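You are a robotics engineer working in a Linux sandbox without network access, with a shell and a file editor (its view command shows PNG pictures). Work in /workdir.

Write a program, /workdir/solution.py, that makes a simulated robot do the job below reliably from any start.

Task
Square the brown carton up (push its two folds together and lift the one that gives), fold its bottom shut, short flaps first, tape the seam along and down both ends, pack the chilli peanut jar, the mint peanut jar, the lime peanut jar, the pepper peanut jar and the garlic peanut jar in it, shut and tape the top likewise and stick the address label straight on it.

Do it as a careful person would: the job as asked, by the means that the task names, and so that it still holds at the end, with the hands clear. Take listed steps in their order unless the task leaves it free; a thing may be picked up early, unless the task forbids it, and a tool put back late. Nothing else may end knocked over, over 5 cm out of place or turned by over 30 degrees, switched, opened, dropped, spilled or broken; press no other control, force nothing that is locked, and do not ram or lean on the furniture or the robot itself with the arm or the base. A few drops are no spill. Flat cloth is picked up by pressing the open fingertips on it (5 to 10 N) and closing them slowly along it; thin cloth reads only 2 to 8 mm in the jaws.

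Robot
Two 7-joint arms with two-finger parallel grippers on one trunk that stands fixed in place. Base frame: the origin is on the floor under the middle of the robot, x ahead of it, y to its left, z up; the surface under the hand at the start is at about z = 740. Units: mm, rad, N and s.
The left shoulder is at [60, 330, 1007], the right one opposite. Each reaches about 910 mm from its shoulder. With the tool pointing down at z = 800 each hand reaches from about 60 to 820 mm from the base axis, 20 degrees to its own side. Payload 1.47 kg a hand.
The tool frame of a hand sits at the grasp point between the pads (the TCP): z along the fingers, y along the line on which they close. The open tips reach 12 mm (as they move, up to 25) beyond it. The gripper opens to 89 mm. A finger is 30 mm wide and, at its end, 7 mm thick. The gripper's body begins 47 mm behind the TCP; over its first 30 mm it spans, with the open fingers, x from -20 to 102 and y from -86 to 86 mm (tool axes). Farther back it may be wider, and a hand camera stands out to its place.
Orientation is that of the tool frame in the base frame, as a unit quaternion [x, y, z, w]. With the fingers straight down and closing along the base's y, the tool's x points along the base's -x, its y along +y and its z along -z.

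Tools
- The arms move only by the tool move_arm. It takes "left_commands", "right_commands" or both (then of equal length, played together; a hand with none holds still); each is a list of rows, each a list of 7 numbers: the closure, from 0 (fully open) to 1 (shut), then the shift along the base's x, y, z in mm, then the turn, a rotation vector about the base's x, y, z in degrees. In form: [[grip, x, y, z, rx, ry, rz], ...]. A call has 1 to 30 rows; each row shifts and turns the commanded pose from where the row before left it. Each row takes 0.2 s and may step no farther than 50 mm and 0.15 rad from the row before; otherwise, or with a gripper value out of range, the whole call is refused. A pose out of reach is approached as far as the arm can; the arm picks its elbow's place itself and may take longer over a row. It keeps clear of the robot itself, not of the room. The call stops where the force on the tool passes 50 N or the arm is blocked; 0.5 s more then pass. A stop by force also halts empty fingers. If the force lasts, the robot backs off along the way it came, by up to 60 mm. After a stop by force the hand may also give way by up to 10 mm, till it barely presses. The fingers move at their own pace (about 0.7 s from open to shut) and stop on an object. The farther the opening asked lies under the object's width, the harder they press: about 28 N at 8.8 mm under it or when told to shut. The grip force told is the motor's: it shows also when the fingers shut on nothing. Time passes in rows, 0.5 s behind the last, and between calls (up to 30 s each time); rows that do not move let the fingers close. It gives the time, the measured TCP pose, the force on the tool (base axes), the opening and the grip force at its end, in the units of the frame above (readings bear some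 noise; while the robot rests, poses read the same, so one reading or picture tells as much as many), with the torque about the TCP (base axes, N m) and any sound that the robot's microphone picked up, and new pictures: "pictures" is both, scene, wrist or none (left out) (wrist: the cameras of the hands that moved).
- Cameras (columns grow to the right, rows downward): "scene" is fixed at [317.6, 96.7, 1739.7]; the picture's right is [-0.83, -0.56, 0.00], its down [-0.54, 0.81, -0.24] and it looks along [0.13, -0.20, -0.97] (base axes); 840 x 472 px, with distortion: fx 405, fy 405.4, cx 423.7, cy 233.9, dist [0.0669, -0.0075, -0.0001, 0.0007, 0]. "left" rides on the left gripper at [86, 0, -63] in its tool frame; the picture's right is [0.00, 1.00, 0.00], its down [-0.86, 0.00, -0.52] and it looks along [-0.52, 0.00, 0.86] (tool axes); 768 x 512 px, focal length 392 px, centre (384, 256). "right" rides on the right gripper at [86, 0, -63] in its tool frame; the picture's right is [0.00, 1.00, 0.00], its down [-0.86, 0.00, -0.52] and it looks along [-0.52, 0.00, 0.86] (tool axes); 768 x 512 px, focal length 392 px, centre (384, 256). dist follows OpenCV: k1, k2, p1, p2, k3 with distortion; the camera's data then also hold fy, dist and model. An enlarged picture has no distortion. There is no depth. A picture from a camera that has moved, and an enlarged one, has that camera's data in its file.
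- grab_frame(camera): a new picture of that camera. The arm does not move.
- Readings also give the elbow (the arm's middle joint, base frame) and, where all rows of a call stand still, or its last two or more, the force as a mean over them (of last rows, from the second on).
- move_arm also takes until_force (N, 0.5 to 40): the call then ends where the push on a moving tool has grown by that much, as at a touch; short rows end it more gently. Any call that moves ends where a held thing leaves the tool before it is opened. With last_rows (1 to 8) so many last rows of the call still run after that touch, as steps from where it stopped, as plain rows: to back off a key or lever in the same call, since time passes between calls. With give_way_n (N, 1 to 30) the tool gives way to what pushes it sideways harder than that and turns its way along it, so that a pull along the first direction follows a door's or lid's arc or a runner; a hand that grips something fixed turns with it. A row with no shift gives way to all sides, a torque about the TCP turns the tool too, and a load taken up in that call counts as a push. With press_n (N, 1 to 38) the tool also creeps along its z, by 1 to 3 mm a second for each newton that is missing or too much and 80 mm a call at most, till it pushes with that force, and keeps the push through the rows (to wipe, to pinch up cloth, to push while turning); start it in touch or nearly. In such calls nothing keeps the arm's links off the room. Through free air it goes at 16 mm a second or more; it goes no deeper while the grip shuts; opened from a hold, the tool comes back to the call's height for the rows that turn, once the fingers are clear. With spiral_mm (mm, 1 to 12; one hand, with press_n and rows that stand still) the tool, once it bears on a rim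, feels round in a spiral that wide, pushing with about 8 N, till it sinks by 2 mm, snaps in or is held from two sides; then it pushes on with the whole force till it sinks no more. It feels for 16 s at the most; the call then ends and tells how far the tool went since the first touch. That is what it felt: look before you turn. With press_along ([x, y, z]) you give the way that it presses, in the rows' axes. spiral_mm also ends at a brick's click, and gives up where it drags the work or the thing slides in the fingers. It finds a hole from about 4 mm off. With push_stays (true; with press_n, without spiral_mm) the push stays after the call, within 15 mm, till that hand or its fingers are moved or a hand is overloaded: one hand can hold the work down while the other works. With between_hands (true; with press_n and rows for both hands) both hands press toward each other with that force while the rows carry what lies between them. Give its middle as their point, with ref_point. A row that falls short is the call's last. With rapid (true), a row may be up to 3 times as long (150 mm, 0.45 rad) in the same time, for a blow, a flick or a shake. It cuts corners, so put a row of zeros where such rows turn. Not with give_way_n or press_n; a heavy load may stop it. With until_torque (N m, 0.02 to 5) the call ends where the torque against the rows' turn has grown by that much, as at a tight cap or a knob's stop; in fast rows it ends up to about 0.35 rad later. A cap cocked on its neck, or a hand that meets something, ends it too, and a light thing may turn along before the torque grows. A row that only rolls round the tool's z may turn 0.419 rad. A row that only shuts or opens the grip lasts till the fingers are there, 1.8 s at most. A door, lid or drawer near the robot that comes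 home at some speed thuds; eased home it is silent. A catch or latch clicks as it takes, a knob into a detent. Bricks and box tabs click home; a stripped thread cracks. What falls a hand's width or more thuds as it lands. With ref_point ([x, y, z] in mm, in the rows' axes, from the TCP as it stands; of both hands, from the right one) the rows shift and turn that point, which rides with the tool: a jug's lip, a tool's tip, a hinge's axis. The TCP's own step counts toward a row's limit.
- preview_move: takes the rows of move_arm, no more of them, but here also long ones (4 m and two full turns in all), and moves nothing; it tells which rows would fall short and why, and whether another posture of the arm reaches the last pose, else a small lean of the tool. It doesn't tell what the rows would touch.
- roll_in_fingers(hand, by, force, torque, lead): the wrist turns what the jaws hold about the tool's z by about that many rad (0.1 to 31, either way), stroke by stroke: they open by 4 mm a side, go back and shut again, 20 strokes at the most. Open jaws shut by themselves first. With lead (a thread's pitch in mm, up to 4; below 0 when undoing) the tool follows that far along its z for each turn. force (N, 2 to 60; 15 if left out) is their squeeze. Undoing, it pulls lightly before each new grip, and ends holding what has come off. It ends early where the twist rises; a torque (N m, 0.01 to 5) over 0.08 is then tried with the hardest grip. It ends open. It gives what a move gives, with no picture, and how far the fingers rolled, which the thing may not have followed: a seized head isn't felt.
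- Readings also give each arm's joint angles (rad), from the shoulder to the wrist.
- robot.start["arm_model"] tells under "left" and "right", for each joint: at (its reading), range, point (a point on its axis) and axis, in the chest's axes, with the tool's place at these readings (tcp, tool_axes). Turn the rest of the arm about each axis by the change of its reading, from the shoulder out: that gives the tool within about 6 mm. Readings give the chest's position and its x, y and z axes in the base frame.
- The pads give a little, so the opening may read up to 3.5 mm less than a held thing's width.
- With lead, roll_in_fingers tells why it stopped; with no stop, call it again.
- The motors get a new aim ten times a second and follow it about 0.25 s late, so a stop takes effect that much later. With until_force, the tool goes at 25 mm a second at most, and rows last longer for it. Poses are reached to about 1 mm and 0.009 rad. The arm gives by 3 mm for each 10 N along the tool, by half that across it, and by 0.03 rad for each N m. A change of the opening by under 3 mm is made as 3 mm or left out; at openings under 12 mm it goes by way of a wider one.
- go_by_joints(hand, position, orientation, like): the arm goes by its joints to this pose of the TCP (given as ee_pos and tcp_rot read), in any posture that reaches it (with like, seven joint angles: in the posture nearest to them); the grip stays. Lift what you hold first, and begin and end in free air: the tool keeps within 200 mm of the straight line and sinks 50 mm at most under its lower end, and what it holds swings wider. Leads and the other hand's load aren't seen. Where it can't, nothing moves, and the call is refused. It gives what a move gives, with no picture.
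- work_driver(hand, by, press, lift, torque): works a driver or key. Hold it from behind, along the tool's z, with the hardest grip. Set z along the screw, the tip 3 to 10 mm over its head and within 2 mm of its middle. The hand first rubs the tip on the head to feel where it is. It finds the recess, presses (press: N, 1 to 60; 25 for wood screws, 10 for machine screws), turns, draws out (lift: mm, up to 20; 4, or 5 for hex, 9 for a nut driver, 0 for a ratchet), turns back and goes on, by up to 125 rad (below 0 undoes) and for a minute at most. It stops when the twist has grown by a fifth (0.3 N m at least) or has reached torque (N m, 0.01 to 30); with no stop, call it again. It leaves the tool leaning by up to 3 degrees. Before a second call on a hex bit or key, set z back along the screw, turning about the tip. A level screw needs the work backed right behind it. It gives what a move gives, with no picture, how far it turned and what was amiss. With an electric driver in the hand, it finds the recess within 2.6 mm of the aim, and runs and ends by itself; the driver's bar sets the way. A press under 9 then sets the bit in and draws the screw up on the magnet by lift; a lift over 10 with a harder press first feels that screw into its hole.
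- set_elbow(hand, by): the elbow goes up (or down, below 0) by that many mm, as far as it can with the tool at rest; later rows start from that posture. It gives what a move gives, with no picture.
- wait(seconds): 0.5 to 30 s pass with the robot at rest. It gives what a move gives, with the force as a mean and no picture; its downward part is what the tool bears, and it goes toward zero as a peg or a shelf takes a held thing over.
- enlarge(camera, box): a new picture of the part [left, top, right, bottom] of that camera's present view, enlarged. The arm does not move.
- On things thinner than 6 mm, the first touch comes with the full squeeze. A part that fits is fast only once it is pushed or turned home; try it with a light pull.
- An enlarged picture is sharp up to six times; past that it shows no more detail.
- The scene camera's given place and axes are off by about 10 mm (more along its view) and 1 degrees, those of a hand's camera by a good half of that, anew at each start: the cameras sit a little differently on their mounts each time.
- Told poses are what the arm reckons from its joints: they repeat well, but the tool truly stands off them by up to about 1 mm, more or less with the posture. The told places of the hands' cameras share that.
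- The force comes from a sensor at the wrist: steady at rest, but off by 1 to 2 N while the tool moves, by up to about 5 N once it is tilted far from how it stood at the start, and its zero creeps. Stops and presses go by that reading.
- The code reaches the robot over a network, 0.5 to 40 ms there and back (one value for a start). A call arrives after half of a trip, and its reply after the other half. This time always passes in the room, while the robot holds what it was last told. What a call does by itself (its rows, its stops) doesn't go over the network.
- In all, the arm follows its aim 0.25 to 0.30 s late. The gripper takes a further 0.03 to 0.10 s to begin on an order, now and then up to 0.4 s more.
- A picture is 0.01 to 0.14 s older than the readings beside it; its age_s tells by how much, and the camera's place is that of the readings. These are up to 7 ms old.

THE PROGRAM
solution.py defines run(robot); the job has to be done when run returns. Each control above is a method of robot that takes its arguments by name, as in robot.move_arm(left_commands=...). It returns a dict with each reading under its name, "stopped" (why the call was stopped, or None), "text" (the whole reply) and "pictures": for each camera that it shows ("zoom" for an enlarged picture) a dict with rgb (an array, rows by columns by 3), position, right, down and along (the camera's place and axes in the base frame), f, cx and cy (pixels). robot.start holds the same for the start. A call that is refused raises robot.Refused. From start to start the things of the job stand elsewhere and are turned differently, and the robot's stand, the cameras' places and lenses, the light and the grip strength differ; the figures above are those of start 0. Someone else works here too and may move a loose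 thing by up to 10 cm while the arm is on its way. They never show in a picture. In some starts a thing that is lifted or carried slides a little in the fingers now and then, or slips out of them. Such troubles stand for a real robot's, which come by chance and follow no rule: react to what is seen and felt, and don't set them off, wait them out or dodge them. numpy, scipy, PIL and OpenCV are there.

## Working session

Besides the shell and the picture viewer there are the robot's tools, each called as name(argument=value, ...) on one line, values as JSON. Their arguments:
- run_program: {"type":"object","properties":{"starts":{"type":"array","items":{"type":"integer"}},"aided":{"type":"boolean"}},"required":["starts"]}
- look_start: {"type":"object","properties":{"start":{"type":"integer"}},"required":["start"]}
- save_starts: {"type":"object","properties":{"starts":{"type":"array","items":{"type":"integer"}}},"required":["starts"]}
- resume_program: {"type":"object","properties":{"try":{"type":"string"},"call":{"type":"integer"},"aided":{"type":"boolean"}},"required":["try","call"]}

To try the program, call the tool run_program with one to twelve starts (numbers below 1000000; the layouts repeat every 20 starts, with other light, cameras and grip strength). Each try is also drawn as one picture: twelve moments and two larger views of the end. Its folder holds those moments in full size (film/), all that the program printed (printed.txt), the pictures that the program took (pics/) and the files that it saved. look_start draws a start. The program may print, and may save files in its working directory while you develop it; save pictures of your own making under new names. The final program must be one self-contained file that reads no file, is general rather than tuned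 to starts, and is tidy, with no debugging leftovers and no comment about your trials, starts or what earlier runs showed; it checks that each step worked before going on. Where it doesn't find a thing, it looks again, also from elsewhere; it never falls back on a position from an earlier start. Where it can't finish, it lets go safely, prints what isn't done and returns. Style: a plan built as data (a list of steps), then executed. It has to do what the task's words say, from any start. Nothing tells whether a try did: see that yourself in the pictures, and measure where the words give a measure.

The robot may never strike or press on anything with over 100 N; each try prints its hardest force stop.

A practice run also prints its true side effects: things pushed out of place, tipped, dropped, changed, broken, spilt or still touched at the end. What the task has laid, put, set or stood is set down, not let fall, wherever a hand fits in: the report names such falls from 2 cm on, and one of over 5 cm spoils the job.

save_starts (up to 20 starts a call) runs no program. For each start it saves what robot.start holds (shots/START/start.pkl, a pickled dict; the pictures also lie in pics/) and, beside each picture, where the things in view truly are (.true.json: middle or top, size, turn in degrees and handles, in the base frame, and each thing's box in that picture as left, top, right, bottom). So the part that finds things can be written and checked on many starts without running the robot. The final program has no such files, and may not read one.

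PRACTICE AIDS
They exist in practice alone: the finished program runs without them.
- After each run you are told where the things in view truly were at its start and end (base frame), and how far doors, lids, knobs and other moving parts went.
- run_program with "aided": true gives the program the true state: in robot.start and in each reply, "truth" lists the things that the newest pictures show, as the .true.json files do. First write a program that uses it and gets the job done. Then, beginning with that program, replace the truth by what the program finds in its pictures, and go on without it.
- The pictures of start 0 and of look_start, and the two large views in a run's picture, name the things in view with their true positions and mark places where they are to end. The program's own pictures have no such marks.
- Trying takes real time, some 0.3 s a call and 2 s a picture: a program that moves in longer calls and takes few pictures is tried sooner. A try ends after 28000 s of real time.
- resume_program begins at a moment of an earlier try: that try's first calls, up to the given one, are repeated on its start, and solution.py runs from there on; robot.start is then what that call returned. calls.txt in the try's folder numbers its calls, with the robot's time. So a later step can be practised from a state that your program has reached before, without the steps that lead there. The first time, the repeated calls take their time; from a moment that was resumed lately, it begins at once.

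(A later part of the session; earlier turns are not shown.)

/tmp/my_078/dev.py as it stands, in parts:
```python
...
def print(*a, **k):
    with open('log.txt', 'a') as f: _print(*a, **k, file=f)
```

View /workdir/runs/079_start23/film.png

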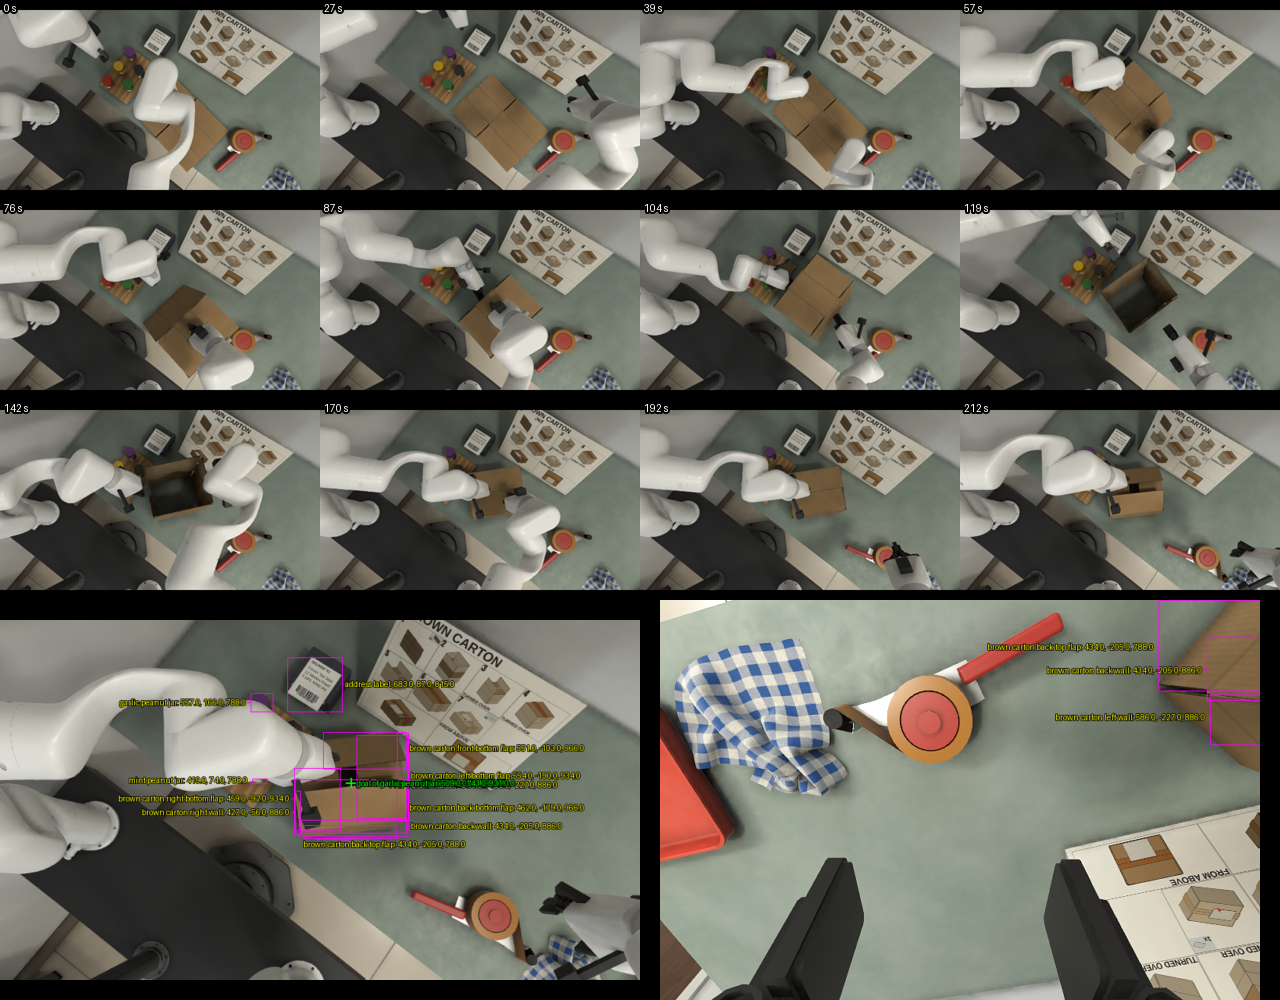

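```bash
cd /workdir; grep -l "tape gun has slipped" runs/*/log.txt; python3 - <<'E'
import json,glob,re
for d in sorted(glob.glob('runs/0[5-7]*')):
    try: L=[json.loads(l) for l in open(d+'/states.jsonl')]
    except: continue
    g=[s for s in L if 21<s.get('right_grip_width',0)<23.5 and s.get('right_finger_force',0)>5]
    if not g: continue
    sl=[(s['n'],s['stopped'][11:30]) for s in L if s.get('stopped') and 'held thing' in s['stopped']]
    f=[s['right_finger_force'] for s in g]
    print(d, len(g), 'force %.1f..%.1f'%(min(f),max(f)), 'torque', g[1]['right_wrist_torque'] if len(g)>1 else None, sl)
E
```

```text
runs/079_start23/log.txt
runs/079_start25/log.txt
runs/079_start28/log.txt
runs/050_start15 19 force 27.4..28.3 torque [-0.01, 0.33, 0.04] []
runs/052_start15 35 force 27.4..28.8 torque [0.02, 0.39, 0.04] []
runs/053_start15 23 force 27.1..28.6 torque [-0.2, -0.01, 0.11] []
runs/054_start15 4 force 27.8..28.3 torque [0.0, 0.38, 0.03] []
runs/056_start15 74 force 27.2..28.8 torque [-0.02, 0.37, 0.02] []
runs/058_start16 48 force 27.1..28.5 torque [-0.09, 0.21, 0.0] []
runs/059_start16 43 force 27.5..28.4 torque [-0.06, 0.24, 0.0] []
runs/059_start3 44 force 25.2..26.4 torque [0.05, 0.3, 0.04] []
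runs/060_start16 4 force 27.8..28.1 torque [-0.27, -0.1, 0.0] []
runs/064_start16 43 force 27.1..28.4 torque [-0.13, 0.24, -0.05] []
runs/064_start3 44 force 25.2..26.4 torque [0.07, 0.38, 0.05] []
runs/065_start3 42 force 25.2..26.4 torque [0.09, 0.27, 0.06] []
runs/071_start32 86 force 23.0..24.7 torque [-0.03, 0.32, 0.03] []
runs/071_start33 45 force 27.1..28.7 torque [-0.11, 0.38, -0.01] [(221, 'ft hand): the held '), (260, 'row 7 (left hand): ')]
runs/071_start35 89 force 23.1..24.5 torque [0.01, 0.3, 0.04] []
runs/071_start37 90 force 27.3..28.7 torque [-0.07, 0.27, 0.01] []
runs/071_start38 86 force 27.2..28.8 torque [-0.05, 0.33, 0.03] []
runs/072_start40 89 force 27.0..28.8 torque [-0.01, 0.3, 0.0] []
runs/072_start41 45 force 27.3..28.5 torque [-0.13, 0.47, -0.05] [(243, 'row 4 (left hand): ')]
runs/072_start42 55 force 27.1..28.5 torque [-0.18, 0.27, -0.03] []
runs/072_start44 86 force 27.3..28.9 torque [0.08, 0.36, -0.06] []
runs/072_start45 12 force 27.4..28.2 torque [-0.1, 0.24, 0.0] []
runs/072_start46 111 force 27.0..28.6 torque [-0.13, 0.26, 0.01] [(247, 'row 6 (left hand): ')]
runs/072_start47 86 force 26.2..27.4 torque [-0.02, 0.27, 0.0] []
runs/072_start48 112 force 27.3..28.6 torque [-0.12, 0.23, -0.02] []
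runs/073_start11 87 force 27.4..28.7 torque [-0.12, 0.4, 0.0] []
runs/073_start14 85 force 22.1..23.8 torque [-0.11, 0.27, -0.02] []
runs/073_start16 57 force 27.1..28.5 torque [-0.07, 0.26, 0.0] [(263, 'row 7 (left hand): ')]
runs/073_start30 86 force 27.2..28.6 torque [-0.07, 0.35, -0.01] []
runs/073_start33 101 force 27.2..28.5 torque [-0.09, 0.33, 0.01] []
runs/073_start42 43 force 27.2..28.5 torque [-0.11, 0.27, 0.02] [(255, 'row 7 (left hand): ')]
runs/073_start43 98 force 27.3..28.5 torque [-0.05, 0.32, -0.03] []
runs/073_start45 86 force 27.1..28.6 torque [-0.11, 0.22, -0.02] []
runs/073_start46 99 force 27.1..28.7 torque [-0.13, 0.26, 0.02] []
runs/073_start50 98 force 27.3..28.9 torque [-0.18, 0.25, -0.09] []
runs/073_start9 101 force 27.2..28.7 torque [-0.09, 0.2, 0.03] []
runs/079_start16 90 force 27.2..28.6 torque [-0.09, 0.29, -0.02] []
runs/079_start22 86 force 27.2..28.7 torque [-0.08, 0.16, 0.03] []
runs/079_start23 2 force 27.4..28.5 torque [-0.14, 0.37, -0.08] [(98, 'row 22 (right hand)')]
runs/079_start24 85 force 27.3..28.7 torque [0.09, 0.42, 0.01] []
runs/079_start25 92 force 27.3..28.8 torque [-0.19, 0.35, -0.05] [(206, 'row 7 (left hand): '), (391, 'row 24 (right hand)')]
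runs/079_start26 83 force 27.1..28.7 torque [-0.16, 0.29, 0.01] []
runs/079_start28 102 force 27.1..28.6 torque [-0.06, 0.11, -0.08] [(97, 'row 8 (right hand):'), (109, 'row 5 (right hand):')]
runs/079_start29 80 force 27.1..28.7 torque [-0.13, 0.33, -0.01] [(221, 'row 7 (left hand): ')]
runs/079_start34 85 force 27.4..28.6 torque [-0.23, 0.35, -0.1] []
runs/079_start41 91 force 27.2..28.6 torque [-0.11, 0.44, -0.03] [(286, 'ft hand): the held ')]
```

```bash
cd /workdir; diff <(sed -n '1,/^import json, time/p' runs/073_start11/solution.py) <(sed -n '1,/^import json, time/p' runs/079_start23/solution.py) | grep -v "^---" | cut -c1-170 | head -80; grep -h "see tape gun" runs/07[1-9]*/log.txt | grep -o "err.*" | awk '{print}' | sort | uniq | shuf -n 25 --random-source=solution.py
```

```text
58a59,69
> def hand_outline(pose):
>     """Points on the fingers, the gripper's body and its camera."""
>     y, z = pose.opening / 2, tips(pose.opening)
>     boxes = [((-25, 25), (-52, 52), (-130, -47)), ((75, 110), (-20, 20), (-100, -58)), ((-55, -28), (-20, 20), (-120, -82))]
>     for s in (1, -1):
>         boxes.append(((-15, 15), (s * y, s * (y + 12)), (z - 45, z)))
>         boxes += [((-12, 12), (s * y, s * (y + out)), (-70, front)) for out, front in ((18, -20), (31, -34), (45, -48))]
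>     points = [point for spans in boxes for point in product(*[np.linspace(a, b, 5) for a, b in spans])]
>     return pose.p + points @ pose.R.T
> 
> 
115a127,130
> class Unseen(Failed):
>     """A thing is not near where it was."""
> 
> 
177c192
<         track = self.spell_out(ways, step, turn)
>         track = self.spell_out(ways, step, turn) if ways else {}
303a319,326
> def opened(image, size):
>     return cv2.morphologyEx(image, cv2.MORPH_OPEN, np.ones((size, size)))
> 
> 
> def closed(image, size):
>     return cv2.morphologyEx(image, cv2.MORPH_CLOSE, np.ones((size, size)))
> 
> 
343c366,369
<         """For each pixel: 1 where it has the colour, -1 where it has not."""
>         """For each pixel: 1 where it has the colour, -1 where it has not. A 'mottled' colour takes in fine detail too."""
>         if colour.startswith('mottled'):
>             detail = np.clip(((closed(self.logs, 11) - opened(self.logs, 11)).max(2) - 0.22) / 0.1, -1, 1)
>             return opened(closed(np.maximum(detail, self.likeness(colour.split()[1])), 25), 25)
348c374
<                 like = cv2.morphologyEx(like, cv2.MORPH_OPEN, np.ones((7, 7)))
>                 like = opened(like, 7)
447c473
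< class Shape(namedtuple('Shape', 'name parts grain')):
> class Shape(namedtuple('Shape', 'name parts grain least_fit', defaults=(0.25,))):
450,451d475
<     least_fit = 0.25
< 
480c504
<     least_fit = 0.4
>     least_fit = 0.47
530c554
<         raise Failed('the %s is not to be seen' % shape.name)
>         raise Unseen('the %s is not to be seen' % shape.name)
544c568,570
< TABLE, TABLE_EDGE = 740.0, 295.0
> TABLE, BOARD = 740.0, 750.0
> TABLE_EDGE, SIDE_WALL = 295.0, 495.0
> JAR_RADIUS, LID_RADIUS, JAR_HEIGHT = 26.0, 23.3, 76.0
564c590
<     'over jars': (0.15, -0.1, 0.45, 1.92, 0.05, 1.3, 0.58),
>     'over jars': (0.15, -0.1, 0.45, 1.92, 0.05, 1.3, 0.05),
575c601
< LIDS = {name: Disc(name + ' jar', colour, 23.3, 76) for name, colour in
> LIDS = {name: Disc(name + ' jar', colour, LID_RADIUS, JAR_HEIGHT) for name, colour in
614c640
<     job.jars = {name: spot(lid, 'left', (460, 130, TABLE + 10), 160, 0) for name, lid in LIDS.items()}
>     job.jars = {name: spot(lid, 'left', (460, 130, BOARD), 160, 0) for name, lid in LIDS.items()}
617,620c643,667
< def free_lane(flat, gun):
<     """How far from the middle of the folds the fingers must work to stay clear of the tape roll."""
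<     x, y, _ = flat.local(gun.point(*GUN_ROLL, 0))
<     return max(range(-30, 31, 5), key=lambda lane: min(np.hypot(x - lane, y - FOLD_C + 41), 76) - 0.01 * abs(lane))
> def jars_moved(job):
>     """Notes where the jars stand that are in view. Returns whether one of them is not where it was."""
>     views, before = job.look('left'), dict(job.jars)
>     for name, foot in before.items():
>         seen, fit = LIDS[name].locate(views, foot, 110, 0)
>         if fit > Disc.least_fit:
>             job.jars[name] = seen
>     return any(np.linalg.norm(job.jars[name].origin - foot.origin) > 7 for name, foot in before.items())
> 
> 
> def gaps_to_jars(job, points, but=None):
err [-1.9 -0.2  0. ] -0.1 0.8s
err [-1.3 -0.6  0. ] -0.4 0.7s
err [-1.4  0.5  0. ] -0.3 1.0s
err [-0.2 -0.1  0. ] -0.1 11.0s
err [ 0.6 -0.2  0. ] -0.1 13.1s
err [-2.5  0.9  0. ] -0.5 0.7s
err [-1.3 -0.1  0. ] 0.3 16.8s
err [-2.5  0.5  0. ] -0.5 0.8s
err [-0.4 -0.2  0. ] -0.1 10.7s
err [-1.   0.2  0. ] 0.1 0.7s
err [1.2 1.1 0. ] 0.2 11.0s
err [-2.5 -0.4  0. ] 0.1 0.7s
err [-0.7 -1.   0. ] 0.6 12.7s
err [ 119.  -106.3    0. ] 74.3 0.6s
err [-2.9 -0.   0. ] -0.1 0.7s
err [-0.4 -0.1  0. ] 0.3 17.9s
err [-2.7 -0.2  0. ] -0.2 0.7s
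err [-1.6 -0.6  0. ] -0.3 0.8s
err [-3.9 -0.8  0. ] 0.3 0.6s
err [-0.  -0.8  0. ] 0.4 13.5s
err [ 0.4 -1.3  0. ] 0.1 0.7s
err [-2.  -0.2  0. ] 0.1 0.8s
err [-2.7 -1.7  0. ] 0.3 0.8s
err [-1.8 -0.3  0. ] -0.2 0.7s
err [-0.3 -0.3  0. ] 0.0 12.9s
```

```bash
cd /workdir; for r in 23 25 28; do echo; echo == $r; grep -E "roller -?[0-9]|gun r p|gun down" runs/079_start$r/log.txt | cut -c1-150; done; echo; grep -h -E "^   roller" runs/07[1-9]*/log.txt | awk '{printf "%s/%s ", $4,$6}'; sed -n 385,400p runs/079_start25/calls.txt | cut -c1-200; ls runs/079_start28/pics | head -50
```

```text
== 23
[97] gun r p[ 442.  -547.3  829.4] F[-0.6  0.  -4.1] w22.1

== 25
[98] gun r p[ 413.4 -548.5  829.5] F[-0.   0.4 -4. ] w22.0
   roller 0.96 aside 0.5 longer 0.1
[142] gun down r p[ 413.1 -547.2  771. ] F[-0.1 -0.7  3.8] w22.0
[339] gun r p[ 417.4 -547.   829.6] F[ 0.1 -0.  -4.4] w22.0
   roller 0.95 aside -1.1 longer -0.1
   roller 0.98 aside 0.0 longer -1.4

== 28
[108] gun r p[ 438.8 -525.6  828.9] F[-0.  -0.1 -4.1] w22.1
[120] gun r p[ 411.3 -586.5  829.9] F[-0.2 -0.4 -4.3] w22.1
   roller 0.93 aside 1.6 longer 2.4
   roller 0.98 aside -4.2 longer -2.3
   roller 0.95 aside 0.6 longer 1.0
[182] gun down r p[ 448.9 -532.8  769.8] F[ 0.9 -0.8  4.4] w22.1
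[369] gun r p[ 457.7 -532.5  829.1] F[-0.  -0.2 -4.2] w22.1
   roller 0.94 aside 0.4 longer 2.0
[410] gun down r p[ 458.6 -533.2  770.8] F[-0.3 -0.1  2.3] w22.1

5.7/3.1 -1.1/-1.6 4.9/3.4 0.6/-0.6 9.1/4.9 0.2/-0.6 10.0/4.1 -1.5/-0.6 8.3/3.3 -0.5/-0.3 8.6/4.5 -5.8/-3.0 1.2/2.1 6.0/5.4 -2.4/-1.6 8.5/5.5 0.5/-1.7 23.9/4.6 -3.7/-0.9 10.7/5.4 -1.5/-0.9 9.6/4.0 -0.6/0.6 10.5/5.4 -3.5/-3.5 6.2/4.8 -0.5/-0.8 -3.1/-1.7 6.5/5.0 -1.7/-2.0 8.3/4.8 -1.6/-1.6 7.9/4.9 8.1/5.9 0.5/-1.8 -2.0/-1.2 -3.9/-1.3 9.5/5.1 -0.9/-1.2 7.9/5.1 -3.2/-1.5 4.7/5.1 -1.7/-3.0 7.3/0.6 1.9/1.1 5.8/0.9 0.2/0.8 -4.5/-2.8 0.1/0.8 -2.9/-2.7 6.9/3.4 -1.3/-1.4 5.7/6.0 -0.1/-1.3 11.7/5.5 -1.4/-0.9 7.8/4.8 2.7/-0.3 5.0/6.6 -2.9/-3.2 14.1/8.0 5.5/4.3 0.1/-1.8 9.0/4.6 -2.2/0.4 2.6/3.1 -3.3/-2.9 29.5/5.8 -4.8/-3.2 1.5/0.2 10.4/5.7 -2.2/-2.9 3.8/5.3 25.6/7.2 -2.9/-5.4 0.2/-1.1 8.6/5.6 -3.0/-1.7 10.0/5.2 -3.0/-2.9 3.1/4.4 7.6/6.3 1.0/0.6 -3.3/0.6 5.5/4.3 1.1/-0.3 -3.5/-1.9 10.6/5.5 -2.5/-1.4 13.3/6.1 -2.3/-0.1 -1.2/-0.8 10.7/6.0 -1.1/-2.1 1.4/4.3 -2.2/0.3 2.1/2.2 3.5/0.9 -1.8/3.6 3.0/0.8 0.5/0.1 -1.1/-0.1 0.0/-1.4 6.4/1.4 -3.0/-1.6 3.4/-1.6 1.6/2.4 -4.2/-2.3 0.6/1.0 0.4/2.0 0.3/-0.2 4.0/-1.1 0.2/2.9 1.3/0.9 6.6/6.6 -4.3/-1.2 6.2/2.8 -4.3/-2.6 1.8/0.6 385 716.9 s move_arm
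386 723.1 s move_arm
387 724.1 s wait
388 724.1 s grab_frame
389 725.9 s move_arm
390 732.5 s move_arm
391 737.7 s move_arm
392 737.7 s grab_frame
393 737.7 s grab_frame
394 737.7 s grab_frame
395 738.7 s move_arm
396 740.5 s move_arm
397 746.5 s move_arm
000_left.json
000_left.png
000_right.json
000_right.png
000_scene.json
000_scene.png
003_left.json
003_left.png
003_right.json
003_right.png
004_left.json
004_left.png
004_right.json
004_right.png
006_left.json
006_left.png
006_right.json
006_right.png
007_left.json
007_left.png
007_right.json
007_right.png
008_left.json
008_left.png
008_right.json
008_right.png
017_left.json
017_left.png
018_right.json
018_right.png
019_left.json
019_left.png
084_left.json
084_left.png
085_right.json
085_right.png
093_left.json
093_left.png
094_right.json
094_right.png
117_right.json
117_right.png
127_right.json
127_right.png
130_right.json
130_right.png
140_right.json
140_right.png
143_right.json
143_right.png
```

```bash
cd /workdir; cut -c1-230 runs/079_start31/log.txt | tail -22; python3 - <<'E'
import json
for l in open('runs/079_start31/states.jsonl'):
    s=json.loads(l)
    if 17<=s['n']<=25: print(s['n'], s['call'], {k:s.get(k) for k in ('right_ee_pos','right_contact_force','right_wrist_torque','right_elbow','left_contact_force','stopped','heard')})
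E
ls runs/079_start31/film runs/079_start31/pics
```

```text
[7] see mint jar [399.  85. 750.] 0.0 fit 0.83 moved 76 err [ 0. -1.  0.] 0.0 1.1s
[7] see lime jar [455. 171. 750.] 0.0 fit 0.87 moved 41 err [-1. -1.  0.] 0.0 0.8s
[7] see pepper jar [490.  74. 750.] 0.0 fit 0.77 moved 64 err [ 0. -1.  0.] 0.0 1.0s
[7] see garlic jar [547. 159. 750.] 0.0 fit 0.78 moved 92 err [ 0. -1.  0.] 0.0 1.0s
== 0 find the things 7 t 13 [0.36, 0.38, 0.01, 1.3, 0.02, 1.38, -0.33] [0.02, 0.21, -0.33, 1.58, 0.46, 1.3, -1.46]
[14] see flat carton [ 484.3 -133.2  740. ] 13.6 fit 0.75 moved 4 err [1.6 1.5 0. ] 0.6 3.0s
[15] see chilli jar [366. 180. 750.] 0.0 fit 0.56 moved 2 err [ 2. -3.  0.] 0.0 0.1s
[15] see mint jar [400.  85. 750.] 0.0 fit 0.83 moved 1 err [ 1. -1.  0.] 0.0 0.1s
[15] see lime jar [469. 148. 750.] 0.0 fit 0.29 moved 27 err [ 13. -24.   0.] 0.0 0.1s
[15] see pepper jar [491.  73. 750.] 0.0 fit 0.63 moved 1 err [ 1. -2.  0.] 0.0 0.1s
[15] see garlic jar [437.  49. 750.] 0.0 fit 0.00 moved 156 err [-110. -111.    0.] 0.0 0.1s
   lane 5 [149.5  48.6 119.1  21.9 119.7]
[19] squeeze 7.0 l p[  6.2 116.6  26.5] F[-1.2  8.3  3.7] w0.0 r p[   3.4 -313.4   30. ] F[  0.6 -10.7   0.9] w0.0
[20] squeeze 11.0 l p[  6.5 116.4  26.5] F[-3.4 16.5  8.3] w0.0 r p[   2.6 -313.    30.3] F[  1.2 -16.3   0.5] w0.0
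[21] lift 10 l p[  7.7 118.8  52.7] F[-0.3 15.7 -0.2] w0.0 r p[   1.8 -309.9   28.9] F[  0.3 -16.2   0. ] w0.0
   [22 move_arm] stopped in row 5 (right hand): the force on the tool passed its limit at 50 N (the readings are from after the stop)
FAILED open the flat carton | stopped in row 5 (right hand): the force on the tool passed its limit at 50 N (the readings are from after the stop); the commanded pose is now the measured one
[22]  l p[463.8 -14.2 829.7] F[-0.2 -0.   0.3] w0.0 r p[ 557.  -427.1  769. ] F[-0.1  0.3  0.2] w0.0
   q [0.61, 0.52, 0.17, 1.73, -0.23, 1.12, 1.13] [0.33, 0.44, -0.45, 2.2, -0.29, 0.46, 1.53]
   [25] carton [481, -122, 742] yaw -78 tilt 0 in [437, -131, 839]  Rb=-0 Bt=0 Lt=0 Rt=0 Bw=178 Lw=2 Rw=2
Stopped: stopped in row 5 (right hand): the force on the tool passed its limit at 50 N (the readings are from after the stop); the commanded pose is now the measured one.
Not done: open the flat carton; stand it bottom up; square the carton for shutting its bottom; fold its bottom shut; take the tape gun; tape its bottom; put the tape gun back; turn it over; draw it near the jars; make room for pac
17 wait {'right_ee_pos': [565.2, -446.3, 813.1], 'right_contact_force': [0.3, -0.1, 0.2], 'right_wrist_torque': [0.02, 0.04, 0.0], 'right_elbow': [207.1, -312.0, 1264.9], 'left_contact_force': [0.0, 0.3, -0.1], 'stopped': None, 'heard': None}
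18 move_arm {'right_ee_pos': [565.0, -446.4, 769.6], 'right_contact_force': [0.2, -0.2, 0.3], 'right_wrist_torque': [0.05, 0.04, -0.01], 'right_elbow': [232.9, -306.8, 1248.2], 'left_contact_force': [0.0, 0.1, -0.1], 'stopped': None, 'heard': None}
19 move_arm {'right_ee_pos': [561.4, -437.0, 770.0], 'right_contact_force': [3.4, -10.4, 1.4], 'right_wrist_torque': [-0.11, -0.03, -0.04], 'right_elbow': [229.9, -302.2, 1250.0], 'left_contact_force': [-3.1, 8.1, 3.7], 'stopped': None, 'heard': None}
20 move_arm {'right_ee_pos': [560.5, -436.8, 770.3], 'right_contact_force': [5.2, -16.1, 0.6], 'right_wrist_torque': [-0.22, -0.02, -0.07], 'right_elbow': [229.0, -301.0, 1249.9], 'left_contact_force': [-7.4, 15.8, 8.3], 'stopped': None, 'heard': None}
21 move_arm {'right_ee_pos': [559.0, -433.9, 768.9], 'right_contact_force': [4.3, -15.8, 0.2], 'right_wrist_torque': [-0.23, -0.02, -0.06], 'right_elbow': [229.3, -300.0, 1249.8], 'left_contact_force': [-4.0, 15.4, -0.3], 'stopped': None, 'heard': None}
22 move_arm {'right_ee_pos': [557.0, -427.1, 769.0], 'right_contact_force': [0.1, 0.2, 0.4], 'right_wrist_torque': [-0.05, -0.01, 0.0], 'right_elbow': [227.0, -296.9, 1251.0], 'left_contact_force': [-0.2, 0.2, 0.2], 'stopped': 'stopped in row 5 (right hand): the force on the tool passed its limit at 50 N (the readings are from after the stop); the commanded pose is now the measured one', 'heard': None}
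23 grab_frame {'right_ee_pos': None, 'right_contact_force': None, 'right_wrist_torque': None, 'right_elbow': None, 'left_contact_force': None, 'stopped': None, 'heard': None}
24 grab_frame {'right_ee_pos': None, 'right_contact_force': None, 'right_wrist_torque': None, 'right_elbow': None, 'left_contact_force': None, 'stopped': None, 'heard': None}
25 grab_frame {'right_ee_pos': None, 'right_contact_force': None, 'right_wrist_torque': None, 'right_elbow': None, 'left_contact_force': None, 'stopped': None, 'heard': None}
runs/079_start31/film:
00_0s.png
01_6s.png
02_13s.png
03_13s.png
04_27s.png
05_34s.png
06_39s.png
07_44s.png
08_49s.png
09_49s.png
10_57s.png
11_57s.png

runs/079_start31/pics:
000_left.json
000_left.png
000_right.json
000_right.png
000_scene.json
000_scene.png
003_left.json
003_left.png
003_right.json
003_right.png
004_left.json
004_left.png
004_right.json
004_right.png
006_left.json
006_left.png
006_right.json
006_right.png
007_left.json
007_left.png
007_right.json
007_right.png
008_left.json
008_left.png
008_right.json
008_right.png
017_left.json
017_left.png
018_right.json
018_right.png
019_left.json
019_left.png
029_left.json
029_left.png
030_right.json
030_right.png
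031_scene.json
031_scene.png
```

View /workdir/runs/079_start31/film.png

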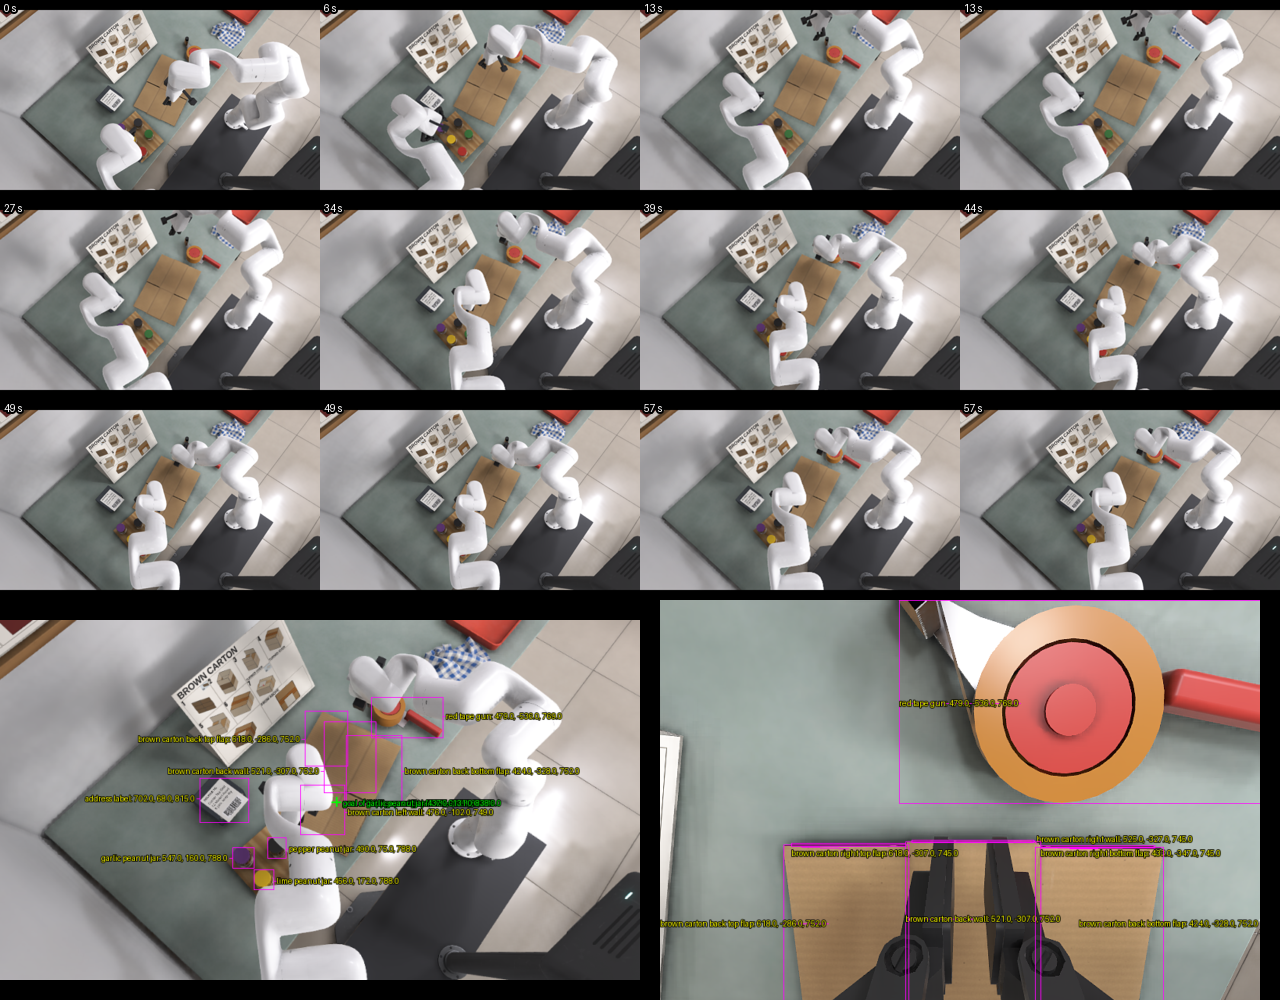

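```bash
cd /workdir; for a in 10 20 30; do for d in runs/07[1-9]_*; do grep -h -m1 "lift $a " $d/log.txt | sed "s|^|${d:5} |" | sed 's/ w0.0//g'; done | cut -c1-140; echo; done | awk 'NR<=80' 
```

```text
073_start11 [21] lift 10 l p[ 22.2 119.7  52.9] F[ 0.8 16.5 -0. ] r p[  17.3 -309.9   28.7] F[ -0.4 -16.4   0.2]
073_start14 [21] lift 10 l p[ 32.5 119.5  53.4] F[ 0.1 17.1  0.3] r p[  27.  -310.9   28. ] F[  0.1 -16.9   0.1]
073_start16 [22] lift 10 l p[  2.9 121.3  52.7] F[-0.2 18.7  0.7] r p[  -1.3 -309.    28.1] F[ -0.4 -19.9   0.8]
073_start30 [21] lift 10 l p[  2.2 119.2  52. ] F[ 0.3 16.4 -0.3] r p[  -3.5 -311.3   29. ] F[ -0.1 -16.4  -0. ]
073_start33 [22] lift 10 l p[  2.5 121.7  54.7] F[-0.2 19.1  0.7] r p[   0.3 -307.1   27.6] F[  0.2 -21.2   1.9]
073_start41 [23] lift 10 l p[ 4.4 96.  56.2] F[ 0.1 -0.  -0.3] r p[   4.4 -288.1   28.2] F[-0.8 -2.5  0.2]
073_start42 [21] lift 10 l p[-28.6 120.6  52.7] F[-0.1 18.1 -0.2] r p[ -31.5 -308.8   28. ] F[ -0.2 -19.2  -0.2]
073_start43 [22] lift 10 l p[  2.6 121.7  54.2] F[-0.4 18.8  0.3] r p[  -1.3 -307.    27.7] F[ -0.5 -20.8   2.6]
073_start45 [22] lift 10 l p[ 33.  119.5  53.4] F[-0.2 17.8  0.3] r p[  26.5 -309.7   28.1] F[  0.7 -17.4  -0.4]
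073_start46 [21] lift 10 l p[ 32.1 119.1  53.3] F[-0.1 16.6  0.4] r p[  27.7 -309.9   28.4] F[  0.5 -16.6  -0.3]
073_start50 [21] lift 10 l p[  1.  118.9  52.7] F[-0.  16.7  0.1] r p[  -3.  -310.3   30. ] F[  0.2 -17.    0. ]
073_start9 [22] lift 10 l p[-13.2 120.4  52.1] F[-0.3 19.6  0.3] r p[ -16.7 -308.8   27.9] F[  0.4 -19.6   0.1]
079_start16 [22] lift 10 l p[  3.6 121.5  52.8] F[ 0.4 18.9  0.2] r p[  -1.  -308.8   28.2] F[ -0.7 -20.6   1.2]
079_start19 [22] lift 10 l p[  2.9 121.4  53.1] F[ 0.1 18.4 -0.1] r p[  -1.8 -308.5   27.9] F[ -0.7 -19.6   0.7]
079_start22 [21] lift 10 l p[-28.3 121.   52.7] F[ 0.1 18.4  0.2] r p[ -31.1 -308.7   28.2] F[ -0.4 -18.6   0. ]
079_start23 [22] lift 10 l p[  2.7 121.9  53.4] F[ 0.3 18.5 -0.1] r p[  -1.5 -307.4   28. ] F[ -0.1 -21.1   2.7]
079_start24 [22] lift 10 l p[ 33.9 119.4  53.2] F[ 0.3 17.3 -0.1] r p[  27.4 -310.    28.7] F[ -0.1 -17.3  -0.3]
079_start25 [22] lift 10 l p[ 35.1 120.5  53.5] F[ 0.3 17.5 -0.4] r p[  26.5 -309.6   28. ] F[ -0.2 -18.    0. ]
079_start26 [21] lift 10 l p[ 31.3 120.1  53.2] F[-0.4 17.5  0.7] r p[  28.  -309.8   28.2] F[  0.5 -17.2  -0.5]
079_start28 [22] lift 10 l p[ -7.3 121.3  51.8] F[ 0.6 19.6  0.4] r p[ -12.  -308.2   28.1] F[ -0.1 -19.8   0. ]
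079_start29 [22] lift 10 l p[-12.2 120.9  52.6] F[ 0.1 19.6  0.3] r p[ -17.6 -308.5   28.1] F[  0.2 -19.6  -0.2]
079_start31 [21] lift 10 l p[  7.7 118.8  52.7] F[-0.3 15.7 -0.2] r p[   1.8 -309.9   28.9] F[  0.3 -16.2   0. ]
079_start34 [21] lift 10 l p[ 32.5 119.1  53.8] F[ 0.4 16.4  0.1] r p[  26.8 -310.8   28.3] F[ -0.3 -16.4   0. ]
079_start41 [22] lift 10 l p[-27.5 121.3  53.4] F[ 0.  19.5 -0.4] r p[ -32.4 -308.6   27.4] F[ -0.1 -19.5   0.2]

073_start11 [22] lift 20 l p[ 22.1 119.   93.7] F[ 0.2 13.6  2.1] r p[  18.  -300.8   28.2] F[  0.  -14.4  -0. ]
073_start14 [22] lift 20 l p[ 32.4 120.   94. ] F[ 0.1 14.5  2.4] r p[  27.4 -301.4   27.7] F[  0.2 -14.9  -0. ]
073_start16 [23] lift 20 l p[  3.2 121.4  93.8] F[-0.2 14.9  2.9] r p[  -1.6 -300.    28.5] F[ -0.4 -17.2   0.8]
073_start30 [22] lift 20 l p[  1.4 119.7  93.3] F[ 0.2 13.2  1.7] r p[  -3.3 -301.    28.5] F[ -0.3 -12.9   0.2]
073_start33 [23] lift 20 l p[  2.5 122.   94.7] F[-0.2 13.6  2.6] r p[   0.1 -297.5   27.6] F[ -0.2 -16.8   2.5]
073_start41 [24] lift 20 l p[ 4.5 92.2 89.6] F[0.2 0.3 0.1] r p[   4.  -285.5   28.8] F[-0.5 -3.5  0.3]
073_start42 [22] lift 20 l p[-28.6 120.4  95.2] F[-0.3 14.9  3. ] r p[ -31.7 -300.3   28.1] F[ -0.4 -17.4   0. ]
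073_start43 [23] lift 20 l p[  2.5 121.2  95.6] F[-0.1 15.1  2.3] r p[  -1.3 -298.3   28. ] F[ -1.  -18.3   3.5]
073_start45 [23] lift 20 l p[ 32.5 118.9  94.1] F[-0.1 12.3  2.1] r p[  28.3 -301.1   29.5] F[  0.6 -14.6   0.9]
073_start46 [22] lift 20 l p[ 32.3 119.4  94. ] F[-0.4 14.1  2.2] r p[  27.8 -301.5   27.9] F[  0.4 -15.2  -0.1]
073_start50 [22] lift 20 l p[  1.3 119.3  93.5] F[ 0.1 14.8  1.5] r p[  -2.3 -303.3   30.1] F[  0.1 -16.2  -0.1]
073_start9 [23] lift 20 l p[-13.5 120.   93.8] F[ 0.1 14.1  2.4] r p[ -16.3 -299.5   28. ] F[  0.8 -15.4  -0.1]
079_start16 [23] lift 20 l p[  3.3 121.7  95.1] F[-0.3 15.3  2.9] r p[  -0.7 -299.6   28.3] F[ -0.5 -17.3   0.8]
079_start19 [23] lift 20 l p[  2.8 121.4  93.9] F[ 0.5 15.2  2.7] r p[  -1.7 -300.1   27.7] F[ -0.5 -17.8   1. ]
079_start22 [22] lift 20 l p[-27.8 119.8  94.6] F[-0.1 12.7  1.9] r p[ -29.9 -299.6   29.2] F[ -0.5 -14.6   1.5]
079_start23 [23] lift 20 l p[  2.8 122.2  93.9] F[ 0.3 14.1  2.4] r p[  -0.7 -299.    27.9] F[ -0.6 -17.7   3. ]
079_start24 [23] lift 20 l p[ 32.8 118.9  93.6] F[-0.  13.2  2.3] r p[  28.3 -300.9   28.8] F[  0.3 -14.1  -0.2]
079_start25 [23] lift 20 l p[ 34.6 120.6  93.7] F[ 0.  15.1  1.2] r p[  27.7 -302.7   29.4] F[ -0.3 -17.2   2.2]
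079_start26 [22] lift 20 l p[ 31.9 122.1  93.8] F[-0.3 15.7  2. ] r p[  28.5 -302.    28.5] F[  0.8 -15.7  -0.3]
079_start28 [23] lift 20 l p[ -6.6 120.5  94.1] F[ 0.6 13.6  2.6] r p[ -11.  -299.1   28.9] F[ -0.4 -16.    0.6]
079_start29 [23] lift 20 l p[-11.9 121.5  94.5] F[ 0.1 14.4  2.8] r p[ -16.7 -299.3   28. ] F[ -0.8 -16.    0.1]
079_start34 [22] lift 20 l p[ 32.6 120.3  93.2] F[ 0.3 15.2  1.5] r p[  27.6 -302.7   29.4] F[  0.2 -16.5  -0.1]
079_start41 [23] lift 20 l p[-27.7 120.9  94. ] F[-0.  15.2  2.5] r p[ -32.  -300.3   27.4] F[ -0.2 -16.3   0. ]

073_start11 [23] lift 30 l p[ 21.9 118.9 131.9] F[ 0.  10.3  3.2] r p[  17.6 -286.1   29.7] F[  0.  -11.4   0.2]
073_start14 [23] lift 30 l p[ 31.4 119.2 133.4] F[-0.   9.   2.5] r p[  27.8 -285.6   29.2] F[  0.  -10.   -0.1]
073_start16 [24] lift 30 l p[  2.2 120.8 132.8] F[0.7 9.9 3.4] r p[  -0.9 -284.2   29.1] F[  0.6 -10.5   0.1]
073_start30 [23] lift 30 l p[  1.7 118.9 131.8] F[0.1 9.6 2.6] r p[  -2.9 -286.8   29.5] F[ -0.3 -11.1  -0.1]
073_start33 [24] lift 30 l p[  2.5 120.2 133.5] F[0.2 9.5 3. ] r p[   0.1 -284.    28.8] F[  0.1 -11.9  -0.3]
073_start41 [25] lift 30 l p[  4.4  89.9 120.4] F[ 0.3  0.2 -0.5] r p[   5.6 -277.4   30.4] F[-1.  -2.8  1. ]
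073_start42 [23] lift 30 l p[-29.1 119.7 134.2] F[0.1 9.1 2.6] r p[ -31.7 -284.    29. ] F[ -0.1 -11.3   0.1]
073_start43 [24] lift 30 l p[  2.4 120.8 134.1] F[-0.7 10.2  3.1] r p[  -1.6 -283.4   28.3] F[  0.  -11.9  -0.1]
073_start45 [24] lift 30 l p[ 32.2 118.7 132.1] F[ 0.  10.1  3.3] r p[  28.1 -286.6   29.3] F[  1.  -10.9  -1.6]
073_start46 [23] lift 30 l p[ 31.6 118.2 133.1] F[-0.2  7.9  2.1] r p[  29.1 -285.8   31.4] F[ -1.  -10.9   2.3]
073_start50 [23] lift 30 l p[  1.1 119.2 133.6] F[ 0.4 10.1  3.7] r p[  -1.4 -284.3   30.1] F[ 0.4 -8.6  0.2]
073_start9 [24] lift 30 l p[-13.8 119.  133.1] F[-0.5  9.9  3.2] r p[ -16.5 -284.9   29.2] F[  0.4 -11.3  -0.9]
079_start16 [24] lift 30 l p[  2.4 120.7 133.4] F[0.1 9.2 2.6] r p[  -0.5 -284.1   29.2] F[ -0.4 -10.   -0.3]
079_start19 [24] lift 30 l p[  2.1 119.8 132.4] F[0.4 9.1 2.9] r p[  -2.2 -284.9   28.7] F[ -1.5 -11.1  -0.2]
079_start22 [23] lift 30 l p[-27.6 119.8 133. ] F[-0.2  9.6  2.9] r p[ -29.7 -284.4   29.4] F[ -0.1 -11.1  -0.4]
079_start23 [24] lift 30 l p[  2.6 120.8 133. ] F[ 0.2 10.   3.4] r p[  -1.9 -284.8   28.2] F[ -0.5 -11.9  -0.2]
079_start24 [24] lift 30 l p[ 32.2 118.5 132.7] F[ 0.5 10.2  3.2] r p[  28.8 -285.9   30. ] F[  0.1 -10.9  -1. ]
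079_start25 [24] lift 30 l p[ 34.9 123.5 131.4] F[ 0.3 15.5  2.5] r p[  27.  -291.6   30.1] F[ -0.7 -18.1   0.2]
079_start26 [23] lift 30 l p[ 32.9 124.9 132.1] F[-0.4 16.6  3.9] r p[  27.6 -290.6   29. ] F[  0.2 -17.4  -2.9]
079_start28 [24] lift 30 l p[ -7.7 120.2 133.1] F[-0.3  9.9  3.3] r p[ -11.4 -284.2   29.6] F[ -0.7 -11.6  -0.8]
079_start29 [24] lift 30 l p[-13.2 120.3 132.8] F[0.2 9.8 3.2] r p[ -17.1 -284.1   29.1] F[ 0.1 -9.8 -0.3]
079_start34 [23] lift 30 l p[ 31.3 119.4 133. ] F[0.1 9.7 3. ] r p[  28.4 -284.7   29.7] F[ 0.3 -8.9 -0.3]
079_start41 [24] lift 30 l p[-28.5 120.3 133.3] F[-0.3  9.7  2.7] r p[ -31.2 -285.    29.9] F[ -0.  -11.   -0.2]
```

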